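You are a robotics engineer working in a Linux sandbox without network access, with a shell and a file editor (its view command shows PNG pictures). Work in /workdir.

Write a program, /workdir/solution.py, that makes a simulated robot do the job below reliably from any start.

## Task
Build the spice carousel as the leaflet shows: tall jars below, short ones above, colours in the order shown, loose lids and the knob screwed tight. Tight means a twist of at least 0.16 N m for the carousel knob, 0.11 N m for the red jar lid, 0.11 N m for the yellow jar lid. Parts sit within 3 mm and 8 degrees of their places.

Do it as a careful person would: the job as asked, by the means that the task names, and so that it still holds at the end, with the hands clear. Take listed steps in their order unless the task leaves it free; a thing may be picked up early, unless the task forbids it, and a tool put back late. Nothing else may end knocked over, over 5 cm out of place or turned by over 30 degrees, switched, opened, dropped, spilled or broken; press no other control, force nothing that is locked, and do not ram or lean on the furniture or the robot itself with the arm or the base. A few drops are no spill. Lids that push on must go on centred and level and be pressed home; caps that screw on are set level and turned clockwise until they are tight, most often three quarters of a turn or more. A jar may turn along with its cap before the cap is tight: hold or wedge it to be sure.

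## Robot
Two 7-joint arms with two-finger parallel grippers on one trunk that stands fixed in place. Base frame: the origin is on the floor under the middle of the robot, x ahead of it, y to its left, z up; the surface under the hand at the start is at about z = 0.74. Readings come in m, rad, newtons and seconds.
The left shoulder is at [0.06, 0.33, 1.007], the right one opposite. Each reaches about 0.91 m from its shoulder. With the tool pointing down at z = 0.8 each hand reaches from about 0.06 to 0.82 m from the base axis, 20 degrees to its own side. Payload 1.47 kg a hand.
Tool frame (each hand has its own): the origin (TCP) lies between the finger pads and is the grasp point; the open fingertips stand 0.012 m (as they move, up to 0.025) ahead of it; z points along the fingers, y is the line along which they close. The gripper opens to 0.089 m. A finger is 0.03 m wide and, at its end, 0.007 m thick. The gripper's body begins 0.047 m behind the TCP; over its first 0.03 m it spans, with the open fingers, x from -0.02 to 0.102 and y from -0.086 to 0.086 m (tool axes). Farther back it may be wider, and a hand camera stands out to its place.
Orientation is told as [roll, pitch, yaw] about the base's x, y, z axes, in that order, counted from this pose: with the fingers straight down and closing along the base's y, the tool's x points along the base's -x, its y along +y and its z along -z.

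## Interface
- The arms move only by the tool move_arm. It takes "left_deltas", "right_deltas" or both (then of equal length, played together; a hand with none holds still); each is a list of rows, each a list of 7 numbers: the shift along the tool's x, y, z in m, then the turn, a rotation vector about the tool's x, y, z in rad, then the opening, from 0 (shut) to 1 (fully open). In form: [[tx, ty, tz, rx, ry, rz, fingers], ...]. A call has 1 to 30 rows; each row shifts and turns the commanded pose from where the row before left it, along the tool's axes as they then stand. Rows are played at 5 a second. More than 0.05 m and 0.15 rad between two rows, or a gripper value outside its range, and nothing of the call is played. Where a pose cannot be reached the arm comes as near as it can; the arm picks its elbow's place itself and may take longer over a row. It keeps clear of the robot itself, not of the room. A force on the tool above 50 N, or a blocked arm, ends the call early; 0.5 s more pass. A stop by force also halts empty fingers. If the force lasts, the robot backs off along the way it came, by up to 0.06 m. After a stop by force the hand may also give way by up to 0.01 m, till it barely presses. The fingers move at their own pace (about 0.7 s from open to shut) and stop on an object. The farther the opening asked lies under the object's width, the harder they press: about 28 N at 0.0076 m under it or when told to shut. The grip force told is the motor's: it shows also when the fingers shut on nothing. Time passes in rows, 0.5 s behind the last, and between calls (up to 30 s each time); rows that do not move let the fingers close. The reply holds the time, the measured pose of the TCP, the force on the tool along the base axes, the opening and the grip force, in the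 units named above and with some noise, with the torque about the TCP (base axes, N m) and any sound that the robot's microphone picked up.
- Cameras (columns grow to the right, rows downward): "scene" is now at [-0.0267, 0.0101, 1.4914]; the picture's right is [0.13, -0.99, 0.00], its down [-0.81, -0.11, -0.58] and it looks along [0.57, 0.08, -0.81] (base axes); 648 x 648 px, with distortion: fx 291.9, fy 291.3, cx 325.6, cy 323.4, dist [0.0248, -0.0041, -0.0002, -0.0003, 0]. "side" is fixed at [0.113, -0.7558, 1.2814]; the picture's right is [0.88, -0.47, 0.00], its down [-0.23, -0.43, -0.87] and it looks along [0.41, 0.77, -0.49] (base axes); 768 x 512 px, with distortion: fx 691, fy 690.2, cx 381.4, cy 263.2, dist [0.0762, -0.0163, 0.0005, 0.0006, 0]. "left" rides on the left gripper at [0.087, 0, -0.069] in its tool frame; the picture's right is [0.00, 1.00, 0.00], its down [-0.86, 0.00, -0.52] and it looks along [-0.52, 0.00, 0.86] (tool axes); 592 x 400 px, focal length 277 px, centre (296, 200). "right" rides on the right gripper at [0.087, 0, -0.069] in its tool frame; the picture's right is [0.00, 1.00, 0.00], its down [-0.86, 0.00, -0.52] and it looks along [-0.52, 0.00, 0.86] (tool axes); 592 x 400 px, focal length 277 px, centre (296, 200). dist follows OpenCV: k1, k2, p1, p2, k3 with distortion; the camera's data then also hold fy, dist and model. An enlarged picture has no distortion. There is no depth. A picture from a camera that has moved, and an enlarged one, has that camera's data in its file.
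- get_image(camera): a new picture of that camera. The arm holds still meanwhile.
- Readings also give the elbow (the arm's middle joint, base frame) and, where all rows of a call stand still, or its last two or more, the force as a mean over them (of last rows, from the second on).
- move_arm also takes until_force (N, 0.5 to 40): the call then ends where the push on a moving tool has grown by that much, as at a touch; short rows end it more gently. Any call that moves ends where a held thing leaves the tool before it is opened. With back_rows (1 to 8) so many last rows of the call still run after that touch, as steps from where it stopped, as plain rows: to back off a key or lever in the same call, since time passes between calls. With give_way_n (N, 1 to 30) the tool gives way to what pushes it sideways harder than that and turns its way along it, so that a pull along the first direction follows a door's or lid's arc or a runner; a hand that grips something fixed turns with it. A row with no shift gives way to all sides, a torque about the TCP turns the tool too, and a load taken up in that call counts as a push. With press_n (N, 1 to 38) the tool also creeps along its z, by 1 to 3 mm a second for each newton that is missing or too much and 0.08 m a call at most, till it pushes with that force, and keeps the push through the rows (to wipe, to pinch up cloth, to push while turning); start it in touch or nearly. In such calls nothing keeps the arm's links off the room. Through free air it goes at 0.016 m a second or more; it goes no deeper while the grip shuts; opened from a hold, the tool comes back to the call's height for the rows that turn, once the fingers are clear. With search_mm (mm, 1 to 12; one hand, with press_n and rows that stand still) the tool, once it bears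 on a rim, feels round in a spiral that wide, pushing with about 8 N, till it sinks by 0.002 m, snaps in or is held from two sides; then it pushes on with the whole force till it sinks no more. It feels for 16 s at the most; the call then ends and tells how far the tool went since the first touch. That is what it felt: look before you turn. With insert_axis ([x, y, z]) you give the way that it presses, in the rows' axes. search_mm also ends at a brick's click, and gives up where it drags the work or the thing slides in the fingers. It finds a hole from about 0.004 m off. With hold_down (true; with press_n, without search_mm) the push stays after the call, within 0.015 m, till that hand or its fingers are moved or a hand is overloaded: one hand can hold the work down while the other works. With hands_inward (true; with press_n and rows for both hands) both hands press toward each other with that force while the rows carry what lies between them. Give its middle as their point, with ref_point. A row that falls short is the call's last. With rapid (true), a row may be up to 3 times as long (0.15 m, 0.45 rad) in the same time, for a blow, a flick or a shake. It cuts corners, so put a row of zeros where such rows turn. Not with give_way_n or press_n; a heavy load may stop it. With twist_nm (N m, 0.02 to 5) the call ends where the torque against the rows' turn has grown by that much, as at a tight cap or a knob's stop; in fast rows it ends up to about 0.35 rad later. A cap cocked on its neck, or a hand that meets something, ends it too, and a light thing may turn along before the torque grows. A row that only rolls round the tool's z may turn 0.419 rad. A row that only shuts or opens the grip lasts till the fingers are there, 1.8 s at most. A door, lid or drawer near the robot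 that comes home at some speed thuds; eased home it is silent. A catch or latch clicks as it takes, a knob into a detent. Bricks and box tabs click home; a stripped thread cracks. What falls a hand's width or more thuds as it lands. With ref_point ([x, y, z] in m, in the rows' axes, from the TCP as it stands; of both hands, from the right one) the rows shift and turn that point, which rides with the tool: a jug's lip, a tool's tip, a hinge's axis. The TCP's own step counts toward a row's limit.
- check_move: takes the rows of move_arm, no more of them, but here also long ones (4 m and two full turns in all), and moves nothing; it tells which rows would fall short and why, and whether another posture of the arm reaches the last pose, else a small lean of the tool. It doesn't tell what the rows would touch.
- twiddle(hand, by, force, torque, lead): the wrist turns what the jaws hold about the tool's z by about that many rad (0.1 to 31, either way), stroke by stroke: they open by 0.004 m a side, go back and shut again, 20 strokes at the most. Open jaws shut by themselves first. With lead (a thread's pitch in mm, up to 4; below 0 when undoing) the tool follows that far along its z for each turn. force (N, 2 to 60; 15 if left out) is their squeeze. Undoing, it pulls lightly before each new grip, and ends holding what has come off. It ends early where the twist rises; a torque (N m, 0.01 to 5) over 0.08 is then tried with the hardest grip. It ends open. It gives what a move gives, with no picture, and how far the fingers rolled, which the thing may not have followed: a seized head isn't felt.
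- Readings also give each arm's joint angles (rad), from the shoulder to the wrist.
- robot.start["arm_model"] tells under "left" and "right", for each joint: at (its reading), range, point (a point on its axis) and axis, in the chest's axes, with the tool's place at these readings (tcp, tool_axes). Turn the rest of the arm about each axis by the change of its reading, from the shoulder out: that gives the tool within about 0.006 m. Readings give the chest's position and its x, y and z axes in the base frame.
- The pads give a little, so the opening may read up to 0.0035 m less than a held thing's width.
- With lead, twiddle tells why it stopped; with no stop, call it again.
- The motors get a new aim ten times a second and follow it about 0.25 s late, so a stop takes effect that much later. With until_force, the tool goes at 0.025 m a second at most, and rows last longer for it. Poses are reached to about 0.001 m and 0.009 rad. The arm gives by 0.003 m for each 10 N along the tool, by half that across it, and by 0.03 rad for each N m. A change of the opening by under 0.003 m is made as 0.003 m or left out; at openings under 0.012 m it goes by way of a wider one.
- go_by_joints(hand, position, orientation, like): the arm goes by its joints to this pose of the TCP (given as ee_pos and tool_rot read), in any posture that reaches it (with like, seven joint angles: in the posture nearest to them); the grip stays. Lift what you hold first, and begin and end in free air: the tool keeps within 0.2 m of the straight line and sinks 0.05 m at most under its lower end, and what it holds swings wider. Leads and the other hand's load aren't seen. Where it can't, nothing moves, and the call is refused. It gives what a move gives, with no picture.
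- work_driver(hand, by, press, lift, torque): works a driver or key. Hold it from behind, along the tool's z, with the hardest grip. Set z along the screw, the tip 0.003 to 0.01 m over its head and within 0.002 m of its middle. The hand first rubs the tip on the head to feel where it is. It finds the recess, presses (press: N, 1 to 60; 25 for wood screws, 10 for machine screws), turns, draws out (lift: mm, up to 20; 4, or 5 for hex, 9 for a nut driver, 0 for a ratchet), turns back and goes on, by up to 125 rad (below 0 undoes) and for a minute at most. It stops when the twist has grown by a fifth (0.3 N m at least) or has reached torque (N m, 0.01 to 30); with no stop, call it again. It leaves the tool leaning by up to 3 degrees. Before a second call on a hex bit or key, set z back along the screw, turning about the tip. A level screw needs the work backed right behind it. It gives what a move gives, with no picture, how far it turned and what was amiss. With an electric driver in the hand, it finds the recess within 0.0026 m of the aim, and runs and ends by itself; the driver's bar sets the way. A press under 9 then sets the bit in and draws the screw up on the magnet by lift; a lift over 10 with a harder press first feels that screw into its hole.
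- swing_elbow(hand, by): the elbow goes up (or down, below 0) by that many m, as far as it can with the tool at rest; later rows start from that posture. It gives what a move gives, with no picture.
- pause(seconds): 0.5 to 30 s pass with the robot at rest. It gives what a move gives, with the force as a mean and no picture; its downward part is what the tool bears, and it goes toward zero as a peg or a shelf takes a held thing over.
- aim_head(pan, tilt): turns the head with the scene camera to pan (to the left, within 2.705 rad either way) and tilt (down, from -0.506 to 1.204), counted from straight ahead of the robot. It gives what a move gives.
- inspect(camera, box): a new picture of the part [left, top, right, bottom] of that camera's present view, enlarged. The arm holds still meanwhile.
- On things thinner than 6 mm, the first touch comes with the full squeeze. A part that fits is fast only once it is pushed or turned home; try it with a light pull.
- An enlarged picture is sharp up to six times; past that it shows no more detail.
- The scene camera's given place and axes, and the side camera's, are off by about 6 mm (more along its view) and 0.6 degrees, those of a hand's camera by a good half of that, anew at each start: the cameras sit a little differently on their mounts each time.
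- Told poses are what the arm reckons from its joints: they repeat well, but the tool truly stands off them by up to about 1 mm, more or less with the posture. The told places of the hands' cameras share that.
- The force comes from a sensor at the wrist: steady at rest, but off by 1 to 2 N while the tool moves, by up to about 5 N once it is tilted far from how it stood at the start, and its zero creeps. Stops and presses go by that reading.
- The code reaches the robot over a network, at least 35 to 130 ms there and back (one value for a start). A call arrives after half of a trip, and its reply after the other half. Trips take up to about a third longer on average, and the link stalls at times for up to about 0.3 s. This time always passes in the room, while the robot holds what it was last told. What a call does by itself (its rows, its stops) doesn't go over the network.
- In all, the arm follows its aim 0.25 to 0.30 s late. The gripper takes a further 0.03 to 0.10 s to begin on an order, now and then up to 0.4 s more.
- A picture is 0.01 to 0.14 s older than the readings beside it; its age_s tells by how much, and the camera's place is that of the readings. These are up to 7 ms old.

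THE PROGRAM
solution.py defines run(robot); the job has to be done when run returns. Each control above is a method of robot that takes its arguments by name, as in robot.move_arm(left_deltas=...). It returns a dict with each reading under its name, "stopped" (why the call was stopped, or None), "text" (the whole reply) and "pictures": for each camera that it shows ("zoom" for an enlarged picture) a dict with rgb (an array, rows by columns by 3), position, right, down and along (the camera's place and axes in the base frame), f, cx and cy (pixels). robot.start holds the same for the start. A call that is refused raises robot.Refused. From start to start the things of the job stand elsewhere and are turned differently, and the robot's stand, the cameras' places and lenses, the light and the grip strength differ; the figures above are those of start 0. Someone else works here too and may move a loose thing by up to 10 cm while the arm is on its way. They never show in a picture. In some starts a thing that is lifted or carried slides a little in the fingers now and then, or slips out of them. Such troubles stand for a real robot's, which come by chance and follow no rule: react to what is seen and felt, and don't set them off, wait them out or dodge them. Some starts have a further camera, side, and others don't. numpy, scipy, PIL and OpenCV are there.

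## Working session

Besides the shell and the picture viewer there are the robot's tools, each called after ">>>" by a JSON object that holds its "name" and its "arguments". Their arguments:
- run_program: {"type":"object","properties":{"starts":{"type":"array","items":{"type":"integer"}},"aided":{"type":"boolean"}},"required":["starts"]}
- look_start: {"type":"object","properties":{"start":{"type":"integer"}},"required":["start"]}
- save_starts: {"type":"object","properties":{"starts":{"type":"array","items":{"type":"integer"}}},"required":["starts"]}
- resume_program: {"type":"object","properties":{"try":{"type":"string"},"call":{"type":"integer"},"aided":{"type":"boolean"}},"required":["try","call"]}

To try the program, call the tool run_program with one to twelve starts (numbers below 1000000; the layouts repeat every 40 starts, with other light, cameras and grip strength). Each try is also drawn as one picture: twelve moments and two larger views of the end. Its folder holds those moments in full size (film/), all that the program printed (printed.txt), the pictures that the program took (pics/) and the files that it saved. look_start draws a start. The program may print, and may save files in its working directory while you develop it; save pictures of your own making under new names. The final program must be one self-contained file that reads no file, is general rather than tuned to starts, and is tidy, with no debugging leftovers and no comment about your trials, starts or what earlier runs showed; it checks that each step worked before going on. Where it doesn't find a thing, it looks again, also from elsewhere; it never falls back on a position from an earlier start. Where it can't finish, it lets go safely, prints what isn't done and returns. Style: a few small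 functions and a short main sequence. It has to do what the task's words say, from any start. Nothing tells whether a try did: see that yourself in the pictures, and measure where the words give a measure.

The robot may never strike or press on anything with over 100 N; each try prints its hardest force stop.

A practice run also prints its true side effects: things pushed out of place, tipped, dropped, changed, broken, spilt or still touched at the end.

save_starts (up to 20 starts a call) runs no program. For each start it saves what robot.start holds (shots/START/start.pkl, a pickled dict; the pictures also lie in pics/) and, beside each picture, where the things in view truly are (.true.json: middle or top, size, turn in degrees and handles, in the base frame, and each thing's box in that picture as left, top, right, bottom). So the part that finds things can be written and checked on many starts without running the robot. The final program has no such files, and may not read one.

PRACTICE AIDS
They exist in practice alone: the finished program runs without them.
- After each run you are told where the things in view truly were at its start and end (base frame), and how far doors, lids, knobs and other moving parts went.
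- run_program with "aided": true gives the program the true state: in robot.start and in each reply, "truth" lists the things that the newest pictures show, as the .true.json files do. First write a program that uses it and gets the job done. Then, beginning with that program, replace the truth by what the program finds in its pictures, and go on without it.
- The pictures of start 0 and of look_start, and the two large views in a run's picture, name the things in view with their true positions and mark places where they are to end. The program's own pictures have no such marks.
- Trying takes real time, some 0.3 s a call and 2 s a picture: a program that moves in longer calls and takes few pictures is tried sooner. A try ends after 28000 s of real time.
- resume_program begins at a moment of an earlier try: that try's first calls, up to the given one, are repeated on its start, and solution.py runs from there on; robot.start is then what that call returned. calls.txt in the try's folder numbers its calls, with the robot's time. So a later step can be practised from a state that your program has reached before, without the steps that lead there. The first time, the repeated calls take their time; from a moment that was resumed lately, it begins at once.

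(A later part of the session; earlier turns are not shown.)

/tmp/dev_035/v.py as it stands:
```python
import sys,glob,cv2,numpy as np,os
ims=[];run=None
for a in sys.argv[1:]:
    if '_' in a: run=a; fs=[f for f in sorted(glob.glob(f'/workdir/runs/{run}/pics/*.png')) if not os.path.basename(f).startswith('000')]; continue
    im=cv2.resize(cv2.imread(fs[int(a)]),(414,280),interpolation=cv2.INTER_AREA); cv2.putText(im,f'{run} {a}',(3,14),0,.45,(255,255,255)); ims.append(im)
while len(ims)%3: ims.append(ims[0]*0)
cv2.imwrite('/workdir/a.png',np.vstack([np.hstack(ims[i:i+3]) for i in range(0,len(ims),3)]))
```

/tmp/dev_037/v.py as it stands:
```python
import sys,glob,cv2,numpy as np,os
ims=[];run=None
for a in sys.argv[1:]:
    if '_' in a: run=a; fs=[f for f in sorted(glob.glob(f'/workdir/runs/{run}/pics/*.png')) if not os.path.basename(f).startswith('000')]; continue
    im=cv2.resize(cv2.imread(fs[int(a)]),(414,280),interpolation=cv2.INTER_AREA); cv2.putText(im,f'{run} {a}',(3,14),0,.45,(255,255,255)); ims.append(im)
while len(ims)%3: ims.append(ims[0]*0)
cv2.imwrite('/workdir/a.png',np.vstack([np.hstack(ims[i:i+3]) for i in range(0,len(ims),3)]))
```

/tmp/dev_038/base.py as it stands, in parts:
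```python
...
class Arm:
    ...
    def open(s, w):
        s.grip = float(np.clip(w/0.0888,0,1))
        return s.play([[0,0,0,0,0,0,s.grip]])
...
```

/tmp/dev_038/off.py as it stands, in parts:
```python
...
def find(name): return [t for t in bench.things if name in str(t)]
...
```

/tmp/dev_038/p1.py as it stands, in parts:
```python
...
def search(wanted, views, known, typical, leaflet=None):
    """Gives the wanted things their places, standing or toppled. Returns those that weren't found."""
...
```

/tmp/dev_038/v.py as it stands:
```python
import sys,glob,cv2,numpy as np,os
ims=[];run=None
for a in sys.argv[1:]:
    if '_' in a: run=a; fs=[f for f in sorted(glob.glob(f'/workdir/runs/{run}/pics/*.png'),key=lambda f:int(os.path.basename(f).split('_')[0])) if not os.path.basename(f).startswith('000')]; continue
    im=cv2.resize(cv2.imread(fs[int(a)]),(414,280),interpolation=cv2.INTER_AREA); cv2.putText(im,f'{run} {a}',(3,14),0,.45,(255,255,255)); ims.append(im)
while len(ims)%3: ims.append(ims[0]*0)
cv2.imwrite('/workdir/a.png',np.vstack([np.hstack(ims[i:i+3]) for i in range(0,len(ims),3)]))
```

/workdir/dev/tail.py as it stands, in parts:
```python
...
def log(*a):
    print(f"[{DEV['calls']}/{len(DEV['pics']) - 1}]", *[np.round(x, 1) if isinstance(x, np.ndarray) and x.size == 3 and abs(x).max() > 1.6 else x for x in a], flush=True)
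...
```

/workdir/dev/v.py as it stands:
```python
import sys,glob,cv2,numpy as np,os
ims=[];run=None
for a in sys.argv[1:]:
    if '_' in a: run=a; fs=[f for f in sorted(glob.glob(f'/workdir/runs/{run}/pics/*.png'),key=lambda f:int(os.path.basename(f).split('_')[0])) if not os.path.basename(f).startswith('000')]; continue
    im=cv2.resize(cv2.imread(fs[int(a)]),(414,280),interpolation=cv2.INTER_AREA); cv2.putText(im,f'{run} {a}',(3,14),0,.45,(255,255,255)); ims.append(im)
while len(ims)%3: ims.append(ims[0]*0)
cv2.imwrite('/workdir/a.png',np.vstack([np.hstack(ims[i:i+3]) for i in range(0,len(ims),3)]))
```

```bash
cd /workdir; sed -n '/== 15 /,/== 16 /p' runs/038_start21/log.txt | cut -c1-220; awk '$1>=643 && $1<=668 && $(NF-1)==1 {printf "%s: ", $1; for(i=18;i<=30;i++) printf "%s ", $i; print ""}' runs/038_start21/joints.txt; sed -n '/== 23 /,/== 24 /p' runs/038_start26/log.txt | cut -c1-220
```

```text
== 15 short jars call 642 clock 951.5 real 1018
[642/96] costs green 0.15 red 0.18 black 0.14 white 0.14 yellow 0.18 blue 0.16
[642/96] take white short jar [ 0.3902 -0.3879  0.773 ] right hold 0 head -0.26 0.41 cost 0.0 0.01
Trouble: the right arm falls short
[668/97] resurvey
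[692/109]    refit wood tray 0.74 [0.7 0.1] -0.5 [0.6402 0.0071 0.872 ] [-0.001  0.002] 0.977
[692/109]    riders
[692/109]    confirm wood knob 0.92 [-4.4 -2.5 -0.1] 1.451 wood
[692/109]    confirm white short jar 0.27 [  9.9  -5.6 -25.2] 0.0 white
[716/121]    refit wood tray 0.85 [-0.3  0.2] -0.5 [0.64   0.0073 0.872 ] [-0.003  0.007] 0.973
[716/121]    riders
[740/133]    refit wood tray 0.88 [0.  0.1] -0.7 [0.64   0.0073 0.872 ] [-0.001  0.004] 0.974
[740/133]    riders
[740/133] costs green 0.15 red 0.17 black 0.14 white 0.14 yellow 0.18 blue 0.16
[740/133] take black short jar [ 0.3777 -0.2635  0.773 ] right hold 0 head 0.26 0.45 cost 0.0 0.01
[757/135]    in hand 1.05 [ 0.3 -0.  -0.5] 0.0423
[757/135]    refit wood tray 0.95 [ 0.6 -0.7] -0.8 [0.6406 0.0066 0.872 ] [-0.003  0.013] 0.973
[762/135]    lowered False [-0.1686 -0.2097 -1.5835] [-0.4  0.3  0.9]
[766/136]    refit wood tray 1.01 [-0.9  0.9] -0.9 [0.6397 0.0075 0.872 ] [ 0.015 -0.033] 0.998
[766/136]    refit black short jar 0.94 [1.5 2.4] 0.7 [ 0.6677 -0.0419  0.8749] [-0.01 -0.11] 0.995
== 16 short jars call 766 clock 1173.8 real 1194
643: 0.518 -0.099 0.007 2.353 -0.040 0.222 0.038 0.536 -0.053 1.001 0.010 0.668 -2.615 
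644: -0.164 -0.836 0.007 2.737 -0.031 0.890 0.117 0.378 -0.386 0.999 -0.005 0.353 2.882 
646: -0.204 -0.476 0.049 3.026 -0.066 0.246 0.169 0.378 -0.384 0.844 0.002 0.349 2.877 
649: -0.127 -0.464 -0.080 3.021 -0.061 0.234 -0.014 0.380 -0.387 0.843 0.003 0.349 3.009 
650: -0.127 -0.475 -0.075 3.026 -0.061 0.241 -0.010 0.379 -0.386 0.844 0.003 0.349 3.009 
651: -0.091 -0.202 -0.119 3.042 -0.052 -0.047 -0.031 0.379 -0.387 0.794 0.004 0.349 3.016 
652: -0.091 -0.202 -0.119 3.042 -0.052 -0.047 -0.031 0.379 -0.387 0.794 0.004 0.349 3.016 
653: -0.117 -0.377 -0.093 3.037 -0.059 0.134 -0.026 0.379 -0.387 0.825 0.002 0.347 3.016 
655: 0.234 0.548 0.274 1.454 -0.222 0.812 0.161 0.689 -0.035 0.959 0.007 0.354 -2.732 
656: 0.234 0.548 0.274 1.461 -0.223 0.799 0.154 0.690 -0.034 0.957 0.009 0.360 -2.722 
657: 0.237 0.557 0.272 1.449 -0.225 0.806 0.157 0.691 -0.033 0.957 0.011 0.356 -2.725 
658: 0.239 0.557 0.271 1.447 -0.225 0.810 0.159 0.690 -0.034 0.956 0.011 0.353 -2.727 
659: 0.239 0.557 0.271 1.447 -0.225 0.810 0.161 0.690 -0.033 0.956 0.010 0.353 -2.728 
660: -0.119 -0.374 -0.105 3.044 -0.101 0.141 -0.003 0.372 -0.387 0.819 0.010 0.328 3.021 
661: -0.119 -0.363 -0.103 3.037 -0.099 0.122 0.002 0.378 -0.388 0.822 0.009 0.345 3.016 
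662: -0.117 -0.377 -0.103 3.044 -0.098 0.120 0.003 0.378 -0.387 0.824 0.007 0.355 3.016 
663: -0.117 -0.346 -0.103 3.044 -0.098 0.089 0.003 0.379 -0.387 0.819 0.007 0.355 3.016 
664: -0.106 -0.346 -0.117 3.044 -0.093 0.091 -0.005 0.378 -0.387 0.819 0.002 0.354 3.014 
665: -0.108 -0.579 -0.105 3.002 -0.089 0.365 -0.002 0.379 -0.387 0.869 0.002 0.354 3.014 
666: -0.108 -0.579 -0.105 3.002 -0.089 0.365 -0.002 0.379 -0.387 0.869 0.002 0.354 3.014 
667: -0.096 -0.838 -0.080 2.737 -0.063 0.887 -0.003 0.379 -0.387 0.999 0.002 0.355 3.016 
668: -0.600 -0.691 -0.068 2.471 0.115 0.990 -0.408 0.360 -0.539 1.071 -0.002 0.400 2.841 
== 23 short jars call 901 clock 1318.3 real 1323
[901/120] resurvey
[925/132]    refit wood tray 0.8 [-0.5  0.1] -0.7 [ 0.7471 -0.1011  0.872 ] [-0.003 -0.007] 2.622
[925/132]    riders yellow 0.90 blue 0.99 red 0.94 green 0.96 black 0.89 white 0.32
[925/132]    confirm white short jar 0.85 [   2.    -2.9 -133.7] 0.186 wood
[925/132] costs white 1.69
[925/132] turn 1.154 by red short jar left 3
[930/133]    refit wood tray 1.0 [-0.3 -0.2] 0.2 [ 0.7469 -0.1012  0.872 ] [0.003 0.003] 2.624
[930/133]    refit red short jar 0.93 [0.6 0.8] -0.3 [ 0.6972 -0.072   0.8771] [ 0.001 -0.012] 2.624
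[940/134]    refit wood tray 0.97 [ 0.4 -0.1] 0.1 [ 0.7473 -0.1014  0.872 ] [ 0.008 -0.007] -2.51
[940/134] take white short jar [0.9014 0.1783 0.7671] left hold 8 head -0.11 -3.56 cost 0.32 0.66
[956/137]    check: (row 8: the arm is stretched; short by 0.015 m and 0.209 rad; another posture of the arm reaches the last pose)
[956/137] Replan
[956/137] resurvey
[982/149]    refit wood tray 0.85 [-0.5 -0.4] -0.0 [ 0.7467 -0.1017  0.872 ] [ 0.01  -0.003] -2.508
[982/149]    riders yellow 0.91 blue 0.95 red 0.94 green 0.93 black 0.92
[982/149] costs white 2.78
[982/149] take white short jar [0.9009 0.1785 0.7679] left hold 5 head -0.07 -3.55 cost 1.53 0.62
[997/152] Replan
[997/152] resurvey
[1023/164]    refit wood tray 0.85 [0.3 0. ] -0.2 [ 0.747  -0.1017  0.872 ] [ 0.009 -0.003] -2.509
[1023/164]    riders yellow 0.88 blue 0.89 red 0.93 green 1.00 black 0.88
[1023/164] costs white inf
[1023/164] set aside white short jar [0.9022 0.1782 0.766 ] -> [0.52  0.06  0.773] 0.0
[1023/164] take white short jar [0.9022 0.1782 0.766 ] left hold 4 head -0.07 0.26 cost 0.17 0.02
[1039/167]    confirm white short jar 1.13 [-1.   0.4  2.8] 1.549 white
[1048/168]    in hand 1.04 [-1.5  0.  -0.5] 0.0428
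[1052/168]    lowered False [0.6029 0.2641 0.4728] [0.4 2.8 4.6]
[1056/169] take white short jar [0.5201 0.0603 0.773 ] left hold 0 head -0.53 -0.41 cost 0.0 0.0
   ! 1057 left ['(row 8: the arm is stretched; short by 0.01 m and 0.0 rad)']
[1070/171]    in hand 0.94 [ 0.7 -0.2  0.8] 0.0423
[1070/171]    refit wood tray 0.96 [0.6 0.1] -0.1 [ 0.7475 -0.1016  0.872 ] [-0.001 -0.004] -2.509
[1074/171]    lowered False [-0.3499 -0.2534 -0.3719] [-0.1 -0.8  1.8]
[1078/172]    refit wood tray 1.05 [-0.5 -0.3] 0.2 [ 0.7471 -0.1018  0.872 ] [-0.002 -0.004] -2.514
[1078/172]    refit white short jar 1.06 [0.3 0.4] -0.1 [ 0.6944 -0.0779  0.877 ] [-0.     0.001] -2.514
== 24 colours over each other call 1078 clock 1616.2 real 1487
```

```bash
cd /workdir; grep -n "white short" runs/038_start26/log.txt | head; sed -n '/take white short/,/== 23 /p' runs/038_start26/log.txt | head -60 | cut -c1-200
```

```text
182:[747/107] take white short jar [ 0.6267 -0.5572  0.7708] right hold 3 head -1.56 1.32 cost 0.08 0.97
183:[762/110]    confirm white short jar 1.04 [-0.1 -5.7 -1.7] 0.082 white
189:[785/112]    refit white short jar 0.64 [ 0.3 -1.6] -0.2 [ 0.8027 -0.0875  0.8783] [-0.018 -0.015] 1.311
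217:[925/132]    confirm white short jar 0.85 [   2.    -2.9 -133.7] 0.186 wood
223:[940/134] take white short jar [0.9014 0.1783 0.7671] left hold 8 head -0.11 -3.56 cost 0.32 0.66
230:[982/149] take white short jar [0.9009 0.1785 0.7679] left hold 5 head -0.07 -3.55 cost 1.53 0.62
236:[1023/164] set aside white short jar [0.9022 0.1782 0.766 ] -> [0.52  0.06  0.773] 0.0
237:[1023/164] take white short jar [0.9022 0.1782 0.766 ] left hold 4 head -0.07 0.26 cost 0.17 0.02
238:[1039/167]    confirm white short jar 1.13 [-1.   0.4  2.8] 1.549 white
241:[1056/169] take white short jar [0.5201 0.0603 0.773 ] left hold 0 head -0.53 -0.41 cost 0.0 0.0
[747/107] take white short jar [ 0.6267 -0.5572  0.7708] right hold 3 head -1.56 1.32 cost 0.08 0.97
[762/110]    confirm white short jar 1.04 [-0.1 -5.7 -1.7] 0.082 white
[775/111]    in hand 0.81 [ 0.1  0.7 -3.2] 0.0428
[775/111]    refit wood tray 0.9 [-0.7 -0.2] -0.6 [ 0.747 -0.102  0.872] [-0.017  0.004] 1.321
[780/111]    lowered True [ 0.8 -0.7  3. ] [-0.1 -0.3  0.5]
[781/111]    lowered False [0.4 0.5 2. ] [1.7 0.5 7.1]
[785/112]    refit wood tray 1.01 [-0.5  1. ] -0.8 [ 0.7465 -0.101   0.872 ] [-0.019 -0.013] 1.311
[785/112]    refit white short jar 0.64 [ 0.3 -1.6] -0.2 [ 0.8027 -0.0875  0.8783] [-0.018 -0.015] 1.311
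== 21 red lid of the short jar call 785 clock 1143.5 real 1132
[785/112] take red lid [ 0.544  -0.3408  0.753 ] right hold 3 head -0.26 0.0 cost 0.0 0.03
[801/114]    in hand 0.98 [ 0.5 -0.3  0. ] 0.0428
[801/114]    refit wood tray 0.98 [ 0.4 -0.5] -1.4 [ 0.7469 -0.1015  0.872 ] [-0.017 -0.007] 1.312
[801/114]    refit red open short jar 0.92 [ 0.2 -1.4] -0.1 [ 0.7618 -0.0469  0.8777] [-0.023  0.008] 1.312
[806/114]    lowered False [0.1602 0.4479 0.3279] [-0.2  0.   2.4]
[810/115]    lid on? [0.97 0.57]
== 22 red lid of the short jar call 810 clock 1177.0 real 1149
[810/115] crew 1.03 right turn 1.31 hold 1 sweep 1.05
[810/115] turn 1.314 by blue short jar right 1
[815/116]    refit wood tray 0.89 [-0.  0.] -0.2 [ 0.7469 -0.1015  0.872 ] [-0.005 -0.004] 1.301
[815/116]    refit blue short jar 1.06 [0.1 0. ] 0.9 [ 0.7315 -0.1574  0.8767] [-0.006  0.003] 1.301
[824/117]    refit wood tray 0.91 [-0.7  0.2] 0.3 [ 0.7462 -0.1013  0.872 ] [0.011 0.012] 2.609
[827/117]    swung left [-0.9  1.3  1.9  2.6  0.3 -1.   1.7] [ 0.4  0.1  0.   2.6  0.  -1.1  2.9] [-0. -0.  1.]
[832/118]    steady sees 0.91 [-1.6  1.3  1.4] [-0.0071  0.0166]
[839/118]    steadied 0.0412 [-0.1  0.5  0.3] [ 0.6843 -0.0598  0.9021]
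[844/119]    refit wood tray 0.95 [0.5 0.1] 0.2 [ 0.7467 -0.1012  0.872 ] [0.003 0.006] 2.627
[844/119]    refit red short jar 0.91 [-0.7 -0.1] 2.2 [ 0.6968 -0.0729  0.877 ] [-0.024 -0.008] 2.627
[868/119]    stroke 6.06 True 0.0 [-0.4  0.8 -0.6] 0.0428 0.9478
[890/119]    stroke 6.32 True 0.3 [-0.9 -0.2 -0.6] 0.0423 0.9484
[890/119] tight after 6.32
[899/120]    refit wood tray 0.64 [0.9 0.1] 0.2 [ 0.7476 -0.1011  0.872 ] [-0.002 -0.004] 2.605
[899/120]    refit red short jar 0.96 [-0.5  0.1] 0.6 [ 0.6979 -0.0718  0.877 ] [-0.005 -0.02 ] 2.606
== 23 short jars call 901 clock 1318.3 real 1323
[940/134] take white short jar [0.9014 0.1783 0.7671] left hold 8 head -0.11 -3.56 cost 0.32 0.66
[956/137]    check: (row 8: the arm is stretched; short by 0.015 m and 0.209 rad; another posture of the arm reaches the last pose)
[956/137] Replan
[956/137] resurvey
[982/149]    refit wood tray 0.85 [-0.5 -0.4] -0.0 [ 0.7467 -0.1017  0.872 ] [ 0.01  -0.003] -2.508
[982/149]    riders yellow 0.91 blue 0.95 red 0.94 green 0.93 black 0.92
[982/149] costs white 2.78
[982/149] take white short jar [0.9009 0.1785 0.7679] left hold 5 head -0.07 -3.55 cost 1.53 0.62
[997/152] Replan
[997/152] resurvey
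[1023/164]    refit wood tray 0.85 [0.3 0. ] -0.2 [ 0.747  -0.1017  0.872 ] [ 0.009 -0.003] -2.509
[1023/164]    riders yellow 0.88 blue 0.89 red 0.93 green 1.00 black 0.88
[1023/164] costs white inf
[1023/164] set aside white short jar [0.9022 0.1782 0.766 ] -> [0.52  0.06  0.773] 0.0
[1023/164] take white short jar [0.9022 0.1782 0.766 ] left hold 4 head -0.07 0.26 cost 0.17 0.02
[1039/167]    confirm white short jar 1.13 [-1.   0.4  2.8] 1.549 white
[1048/168]    in hand 1.04 [-1.5  0.  -0.5] 0.0428
[1052/168]    lowered False [0.6029 0.2641 0.4728] [0.4 2.8 4.6]
[1056/169] take white short jar [0.5201 0.0603 0.773 ] left hold 0 head -0.53 -0.41 cost 0.0 0.0
   ! 1057 left ['(row 8: the arm is stretched; short by 0.01 m and 0.0 rad)']
[1070/171]    in hand 0.94 [ 0.7 -0.2  0.8] 0.0423
[1070/171]    refit wood tray 0.96 [0.6 0.1] -0.1 [ 0.7475 -0.1016  0.872 ] [-0.001 -0.004] -2.509
[1074/171]    lowered False [-0.3499 -0.2534 -0.3719] [-0.1 -0.8  1.8]
[1078/172]    refit wood tray 1.05 [-0.5 -0.3] 0.2 [ 0.7471 -0.1018  0.872 ] [-0.002 -0.004] -2.514
[1078/172]    refit white short jar 1.06 [0.3 0.4] -0.1 [ 0.6944 -0.0779  0.877 ] [-0.     0.001] -2.514
== 24 colours over each other call 1078 clock 1616.2 real 1487
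[1083/173]    refit wood tray 0.86 [-0.2  1.5] -0.3 [ 0.7467 -0.1006  0.772 ] [0.014 0.01 ] 2.657
[1083/173]    refit wood tray 0.96 [-0.2 -0.1] 0.0 [ 0.7469 -0.102   0.872 ] [0.001 0.007] -2.517
```

```bash
cd /workdir; python3 dev/v.py 038_start26 108 109 110 111 112 114
```

```text
(no output)
```

View /workdir/a.png

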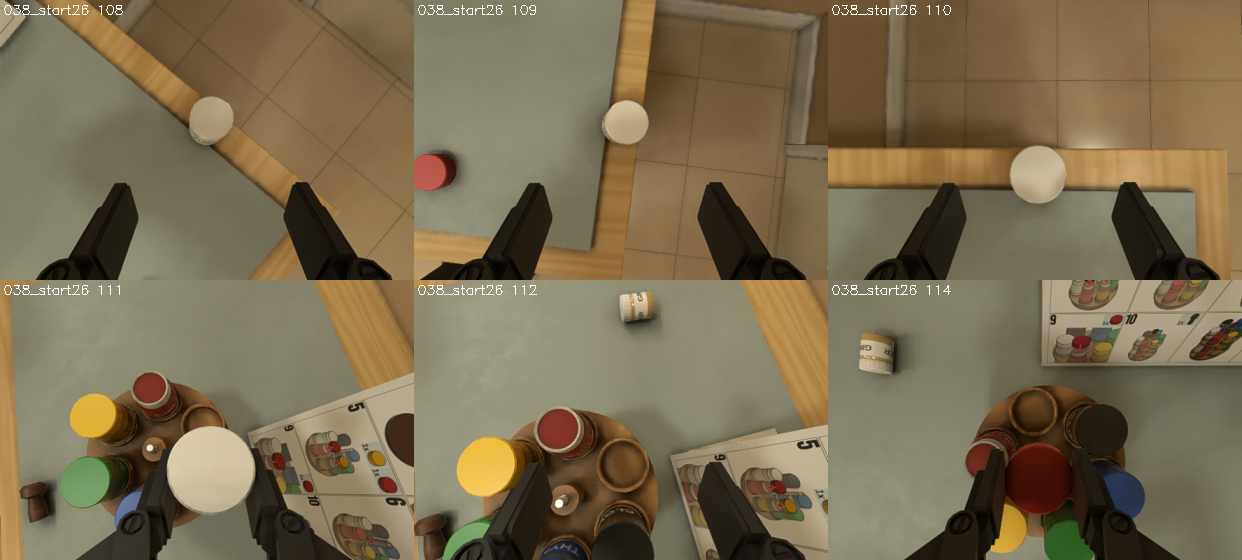

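```bash
cd /workdir; cat > dev/st1.py <<'EOF'
import re,glob,numpy as np
rows=[]
for f in sorted(glob.glob('/workdir/runs/03[78]_start*/log.txt')):
    L=open(f).read().split('\n'); cur=None; step=None; seq=[]
    for l in L:
        if l.startswith('=='): step=l.split()[1:4]
        if '] take ' in l: cur=re.search(r'take (.*?) \[',l).group(1); aside=prev.find('set aside')>0
        if 'in hand' in l: hand=l[l.find('in hand')+8:]
        if 'lowered' in l:
            m=re.findall(r'\[([^\]/]*)\]',l); d=np.array(m[0].split(),float); F=np.array(m[1].split(),float)
            rows.append((f.split('/')[-2],l.split()[0],cur,aside,'True' in l,d,F,hand))
        if 'stops so far' not in l: prev=l
for kind in ('jar','lid','tray','sleeve','ring','knob'):
    R=[r for r in rows if r[2].endswith(kind) and not r[3]]
    d=np.array([r[5][2] for r in R]); F=np.array([r[6][2] for r in R])
    print(kind,len(R),'dz',np.percentile(d,[0,5,50,90,97,100]).round(1),'F',np.percentile(F,[0,5,50,90,97,100]).round(1))
    for r in R:
        if r[5][2]>1.6 or r[6][2]>6: print('    ',r[0],r[1],r[2],r[4],r[5].round(1),r[6],r[7][:40])
EOF
python3 dev/st1.py
```

```text
jar 327 dz [-7.8 -1.4 -0.6  7.8  8.7 11.5] F [-1.7 -0.7  0.8  2.1  3.4 11.8]
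     037_start10 [876/132] yellow short jar True [-0.   1.5  8. ] [-0.1  0.2  0.8] 0.85 [1.7 0.6 0.5] [-0.0293  0.0294 -0.0
     037_start10 [884/133] yellow short jar True [0.7 1.4 8.3] [0.3 0.5 0.5] 0.88 [0.0845 0.3286 0.75  ] [-0.0201  0.
     037_start10 [891/134] yellow short jar True [0.7 1.3 8.4] [0.1 0.1 0.7] 0.93 [-0.3271  0.5839  0.5738] [-0.0301 
     037_start10 [900/135] yellow short jar True [0.2 1.4 8.4] [0.3 0.3 1. ] 0.94 [-0.173   0.2984  0.5828] [-0.0162 
     037_start10 [952/149] black short jar True [0.6 0.1 7.7] [0.2 0.3 0.8] 1.05 [-1.2  0.5 -2.6] [-0.0189 -0.1038 -
     037_start10 [960/150] black short jar True [-0.2  0.4  7.5] [0.3 0.  0.6] 1.06 [-0.9  0.3 -2.6] [-0.0144 -0.0995 -
     037_start10 [968/151] black short jar True [0.3 0.3 7.1] [0.5 0.6 0.7] 1.1 [-0.6  0.1 -2.6] [-0.0094 -0.093  -0
     037_start12 [769/126] white short jar True [ 1.  -0.3 11.5] [ 1.2 -1.8  0.9] 0.77 [ 0.8 -0.4  2.3] [0.0091 0.0384 0.0
     037_start12 [777/127] white short jar True [ 0.2 -0.1 11.2] [ 1.2 -1.9  1. ] 0.81 [ 0.4 -0.2  3.6] [0.0043 0.0428 0.0
     037_start12 [785/128] white short jar True [ 0.2  0.7 11.3] [ 1.2 -1.7  1.1] 1.03 [-5.3 -0.5 10.6] [0.0072 0.0289 0.0
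     037_start12 [792/129] white short jar True [ 0.7  0.4 11.1] [ 1.1 -1.6  1.6] 0.82 [-0.2 -0.3  2.1] [0.0062 0.0314 0.0
     037_start12 [847/143] white short jar True [ 0.4 -0.5  6.8] [ 1.6 -1.5  1.6] 0.89 [-5.4  0.2  5.6] [-0.0017 -0.0063 -
     037_start12 [853/144] white short jar True [0.7 0.6 6.6] [ 1.5 -1.5  1.9] 0.89 [-5.5  0.2  5.6] [-0.0016 -0.0063 -
     037_start12 [861/145] white short jar True [0.6 0.3 6.6] [ 1.6 -1.4  1.8] 0.84 [-5.4  0.2  5.6] [-0.0017 -0.0063 -
     037_start12 [868/146] white short jar True [0.6 0.1 6.6] [ 1.4 -1.7  1.5] 0.84 [-5.4  0.2  5.5] [-0.0017 -0.0063 -
     037_start18 [606/87] black short jar True [0.7 0.4 8.4] [ 1.1 -0.3  0.9] 1.12 [0.3672 0.2872 0.2643] [-0.0054  0.
     037_start18 [614/88] black short jar True [0.  0.7 8.1] [ 1.  -0.7  1.1] 1.12 [0.3031 0.2929 0.3803] [-0.0061  0.
     037_start19 [799/124] white short jar True [0.5 0.3 8. ] [-1.  -0.6  0.9] 1.1 [ 0.7112 -0.0045  0.0887] [0.     0.
     037_start19 [807/125] white short jar True [0.2 0.4 8. ] [-0.9 -0.7  1.3] 1.12 [0.9601 0.1746 0.0821] [-0.0035  0.
     037_start19 [814/126] white short jar True [0.6 1.7 8.1] [-0.9 -0.7  1.2] 1.12 [0.8647 0.0812 0.1279] [-0.0011  0.
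     037_start19 [823/127] white short jar True [0.6 0.7 8.4] [-1.2 -0.4  1.4] 1.11 [ 0.4498 -0.2078  0.1578] [0.0057 0
     037_start19 [877/141] yellow short jar True [0.4 0.9 8.1] [-1.  -0.2  0.9] 1.03 [ 0.7 -0.1 -2.9] [ 0.0063 -0.06    
     037_start19 [886/142] yellow short jar True [0.8 1.3 8.5] [-1.  -0.3  1. ] 1.05 [ 0.3 -0.4 -3. ] [ 0.0182 -0.0683  
     037_start19 [895/143] yellow short jar True [0.2 1.2 8.3] [-1.3  0.   1. ] 1.01 [ 0.3 -0.5 -3. ] [ 0.0192 -0.0699  
     037_start19 [904/144] yellow short jar True [0.7 1.  8.5] [-1.1 -0.1  0.9] 1.05 [ 0.4 -0.3 -2.9] [ 0.0131 -0.0635  
     037_start19 [956/158] yellow short jar True [0.6 0.9 8.5] [-1.2 -0.4  0.6] 1.12 [ 1.2  0.1 -2.6] [-0.     -0.0548 -
     037_start19 [963/159] yellow short jar True [0.3 1.5 8.7] [-0.9 -0.3  1.1] 1.07 [ 1.2  0.1 -2.7] [ 0.0001 -0.0558  
     037_start19 [972/160] yellow short jar True [0.8 2.  8.7] [-0.9 -0.3  0.9] 1.07 [ 1.  -0.  -2.3] [ 0.0029 -0.0505  
     037_start19 [981/161] yellow short jar True [0.3 1.3 8.3] [-0.7 -0.4  0.6] 1.09 [ 0.5817  0.1726 -0.319 ] [-0.0071 
     037_start19 [1035/175] blue short jar True [ 1.1 -0.3  8.1] [-1.1 -0.5  0.8] 1.09 [ 0.5468  0.441  -0.6842] [-0.006  
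     037_start19 [1043/176] blue short jar True [ 1.6 -1.1  8.2] [-1.  -0.7  0.9] 1.11 [ 0.5436  0.3877 -0.0206] [-0.0029 
     037_start5 [712/105] blue short jar True [ 1.   0.6 10.6] [0.2 0.7 1.2] 0.95 [-1.1 -1.1  3. ] [0.0072 0.0087 0.0
     037_start5 [721/106] blue short jar True [ 1.1 -0.1 10.5] [0.1 0.8 1.2] 0.95 [-1.2 -1.   3.4] [0.0058 0.0081 0.0
     037_start5 [730/107] blue short jar True [ 0.8  0.7 10.4] [0.2 0.5 1.4] 0.95 [-2.  -1.1  4.9] [0.0057 0.0079 0.0
     037_start5 [739/108] blue short jar True [ 0.6  0.4 10.4] [0.  0.4 1.3] 0.94 [-2.2 -0.9  5.3] [0.0053 0.0082 0.0
     037_start6 [596/85] white short jar True [ 0.  -0.   8.8] [ 0.3  0.1 -0.2] 0.97 [1.3487 0.3305 0.2975] [-0.0104  0.
     037_start6 [603/86] white short jar True [0.6 0.3 8.4] [ 0.4 -0.1  0. ] 0.98 [ 1.455   0.2214 -0.3393] [-0.0064 
     037_start6 [611/87] white short jar True [1.  1.  8.7] [ 0.7  0.2 -0.5] 0.98 [ 1.6  0.3 -0.6] [-0.013   0.0131 -
     037_start6 [620/88] white short jar True [0.4 0.8 8.8] [ 0.5 -0.1 -0.3] 1.01 [ 1.4695  0.2651 -0.0807] [-0.0062 
     037_start6 [673/102] yellow short jar True [ 2.2 -0.7  8.3] [ 0.5 -0.4 -0.4] 0.88 [ 0.5986  0.1068 -0.284 ] [-0.0074 
     038_start22 [125/26] green tall jar False [ 0.1 -1.2  2.8] [0.1 0.7 3.6] 1.17 [ 0.1  0.  -0.4] 0.0425
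     038_start22 [234/48] white tall jar True [0.3 0.4 3.7] [-0.1  0.   0.6] 1.11 [ 0.   0.  -1.9] 0.0422
     038_start22 [235/48] white tall jar False [0.6 0.1 3.2] [-1.2 -0.2  5.9] 1.11 [ 0.   0.  -1.9] 0.0422
     038_start22 [236/48] white tall jar False [0.2 0.9 3.2] [-2.  -0.2 10.5] 1.11 [ 0.   0.  -1.9] 0.0422
     038_start25 [105/23] white tall jar False [ 1.1 -0.5  4.2] [-0.1  0.5  4.1] 0.58 [ 2.9 -2.6  5. ] 0.0428
     038_start25 [106/23] white tall jar False [1.7 0.1 3.1] [0.3 0.8 8.8] 0.58 [ 2.9 -2.6  5. ] 0.0428
     038_start25 [107/23] white tall jar False [2.2 0.6 2.4] [ 0.5  1.8 11.8] 0.58 [ 2.9 -2.6  5. ] 0.0428
     038_start26 [780/111] white short jar True [ 0.8 -0.7  3. ] [-0.1 -0.3  0.5] 0.81 [ 0.1  0.7 -3.2] 0.0428
     038_start26 [781/111] white short jar False [0.4 0.5 2. ] [1.7 0.5 7.1] 0.81 [ 0.1  0.7 -3.2] 0.0428
lid 74 dz [-0.4  0.   1.1  2.3  3.8  6.8] F [-1.3  0.7  3.2  4.4  5.7 14.3]
     037_start11 [418/76] red lid True [0.5 0.3 2.1] [ 0.5 -0.2  0.3] 0.93 [ 0.3852 -0.1549  0.2924] [-0.0047 
     037_start12 [284/47] yellow lid False [ 0.6 -1.   4.2] [-0.2 -1.4  5.6] 0.99 [-0.8  0.2  4.4] [-0.0172 -0.0236 -
     037_start12 [285/47] yellow lid False [ 1.5 -1.3  3.4] [ 0.6 -2.4 10.5] 0.99 [-0.8  0.2  4.4] [-0.0172 -0.0236 -
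     037_start12 [286/47] yellow lid False [ 1.4 -1.6  3.3] [ 1.6 -3.9 14.3] 0.99 [-0.8  0.2  4.4] [-0.0172 -0.0236 -
     037_start15 [490/81] red lid False [ 0.4 -0.4  1.9] [-1.4  0.3  4.2] 1.06 [-0.3332 -0.1764  0.9631] [-0.0351 
     037_start19 [504/80] red lid False [0.5 0.4 2.3] [-1.3  0.9  3.1] 0.89 [-1.0277  0.1051  0.9548] [ 0.0158 
     037_start8 [396/55] red lid False [ 0.8 -0.3  2.3] [-1.6 -0.2  4.6] 1.05 [-0.8119 -0.1597  0.6998] [0.0026 0
     037_start9 [292/47] yellow lid False [ 1.4 -1.5  2.9] [-1.2  0.2  4.2] 0.99 [-0.7987  0.4208  1.58  ] [-0.042  
     038_start20 [256/41] yellow lid False [ 1.1 -0.5  2.2] [-1.   0.4  5.7] 1.02 [ 0.7 -0.7 -2. ] 0.0421
     038_start22 [298/56] yellow lid False [0.5 0.2 2. ] [-1.2 -0.6  4. ] 0.88 [-0.2 -0.1 -0.4] 0.0428
     038_start23 [359/62] yellow lid False [ 0.6 -1.4  1.7] [-2.3 -0.6  3.3] 0.95 [-0.2  0.1 -0.5] 0.0428
     038_start23 [931/128] red lid True [ 0.3 -0.1  6.8] [1.4 0.  0.9] 0.95 [-0.3  0.2 -1. ] 0.0425
     038_start23 [939/129] red lid True [-0.1 -0.4  3.9] [ 1.7  0.1 -1.3] 0.89 [0.2 0.7 0.1] 0.0425
     038_start37 [501/104] yellow lid False [0.5 0.  1.9] [-0.8 -0.6  3.6] 0.99 [-0.8  0.2 -0.8] 0.0428
tray 58 dz [ -1.   -0.2   0.   17.2  72.3 142.4] F [-2.6 -1.2  1.4  3.4  9.  15.5]
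     037_start11 [79/20] wood tray True [ 0.4 -0.6  6.4] [-0.9 -0.2  0. ] 0.79 [ 0.029  -0.3024  1.1319] [ 0.0035 
     037_start11 [80/20] wood tray False [ 0.5 -0.5  6.3] [-6.   1.3  9.3] 0.79 [ 0.029  -0.3024  1.1319] [ 0.0035 
     037_start11 [81/20] wood tray False [ 1.1 -0.5  5.7] [-7.3  1.8 15.5] 0.79 [ 0.029  -0.3024  1.1319] [ 0.0035 
     037_start12 [628/108] wood tray True [-0.1  0.2 43.7] [ 0.6  0.1 -0.8] 1.17 [-0.6284 -0.3285  1.2295] [-0.0035 
     037_start15 [79/20] wood tray True [ 1.6 -0.5  3.7] [-0.1 -0.4  0. ] 0.77 [-3.1  0.   2.7] [-0.0003  0.008  -
     037_start15 [80/20] wood tray False [ 1.5 -0.4  3.6] [-0.3 -0.4  4.6] 0.77 [-3.1  0.   2.7] [-0.0003  0.008  -
     037_start15 [81/20] wood tray False [ 1.5 -0.4  3.6] [0.9 0.4 8.9] 0.77 [-3.1  0.   2.7] [-0.0003  0.008  -
     037_start5 [619/93] wood tray True [ 0.3  0.3 43.9] [ 0.4  0.8 -1.1] 0.76 [-1.5215  0.2934  0.4528] [ 0.0025 
     037_start7 [79/20] wood tray True [  0.5  -0.2 142.4] [-0.3  0.1 -1.2] 0.86 [-0.0522  0.1231  0.9229] [0.0015 0
     037_start7 [650/119] wood tray True [-0.2  0.5 42.5] [ 0.1  0.1 -0.5] 0.78 [-0.3752 -0.0672  0.2555] [ 0.0021 
     038_start23 [686/99] wood tray True [-0.6  0.3 43.5] [ 1.2 -0.4 -2.6] 0.72 [ 0.4  0.6 -0.6] 0.023
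     038_start37 [130/34] wood tray True [2.000e-01 1.000e-01 1.418e+02] [ 0.3  0.4 -1.2] 0.81 [ 0.7 -0.6 -3.2] 0.0232
     038_start37 [822/139] wood tray True [-1.  -1.   3.4] [-0.9 -0.7 -1.1] 0.74 [ 0.5  0.3 -1.1] 0.0245
sleeve 23 dz [-0.6 -0.4 -0.1  1.2  1.5  1.8] F [-0.5  0.3  2.   3.2  3.5  3.6]
     037_start6 [542/78] white sleeve False [0.1 0.2 1.8] [ 0.4 -0.4  2.9] 0.66 [ 0.0402  0.1923 -0.6451] [0.0026 0
ring 27 dz [ -2.2  -2.   -1.6   7.1 121.3 132.4] F [-1.2 -0.7  0.1  1.3  1.4  1.4]
     037_start19 [51/16] white ring True [ 1.2 -0.5 13.3] [ 3.9 -2.2 -1.2] 0.97 [-1.5109  0.0021 -0.9719] [ 0.0113 
     037_start19 [52/16] white ring False [ 1.1 -0.4  2.9] [ 5.9 -2.7  1.4] 0.97 [-1.5109  0.0021 -0.9719] [ 0.0113 
     038_start35 [75/19] white ring True [1.000e-01 1.000e-01 1.324e+02] [-0.4 -0.2  0.1] 1.0 [ 1.3  0.4 -0.3] 0.0372
     038_start38 [53/16] white ring True [ -0.7   0.2 118.2] [-0.4 -0.5  0.8] 0.96 [-0.1  0.2  0.1] 0.04
knob 21 dz [-0.6 -0.1  0.5  1.   1.7  2. ] F [-0.2  0.2  1.3  3.5  4.1  4.6]
     038_start25 [1071/147] wood knob True [ 0.3 -0.3  2. ] [1.  0.3 0.2] 0.91 [ 0.2 -0.5 -1.2] 0.0324
```

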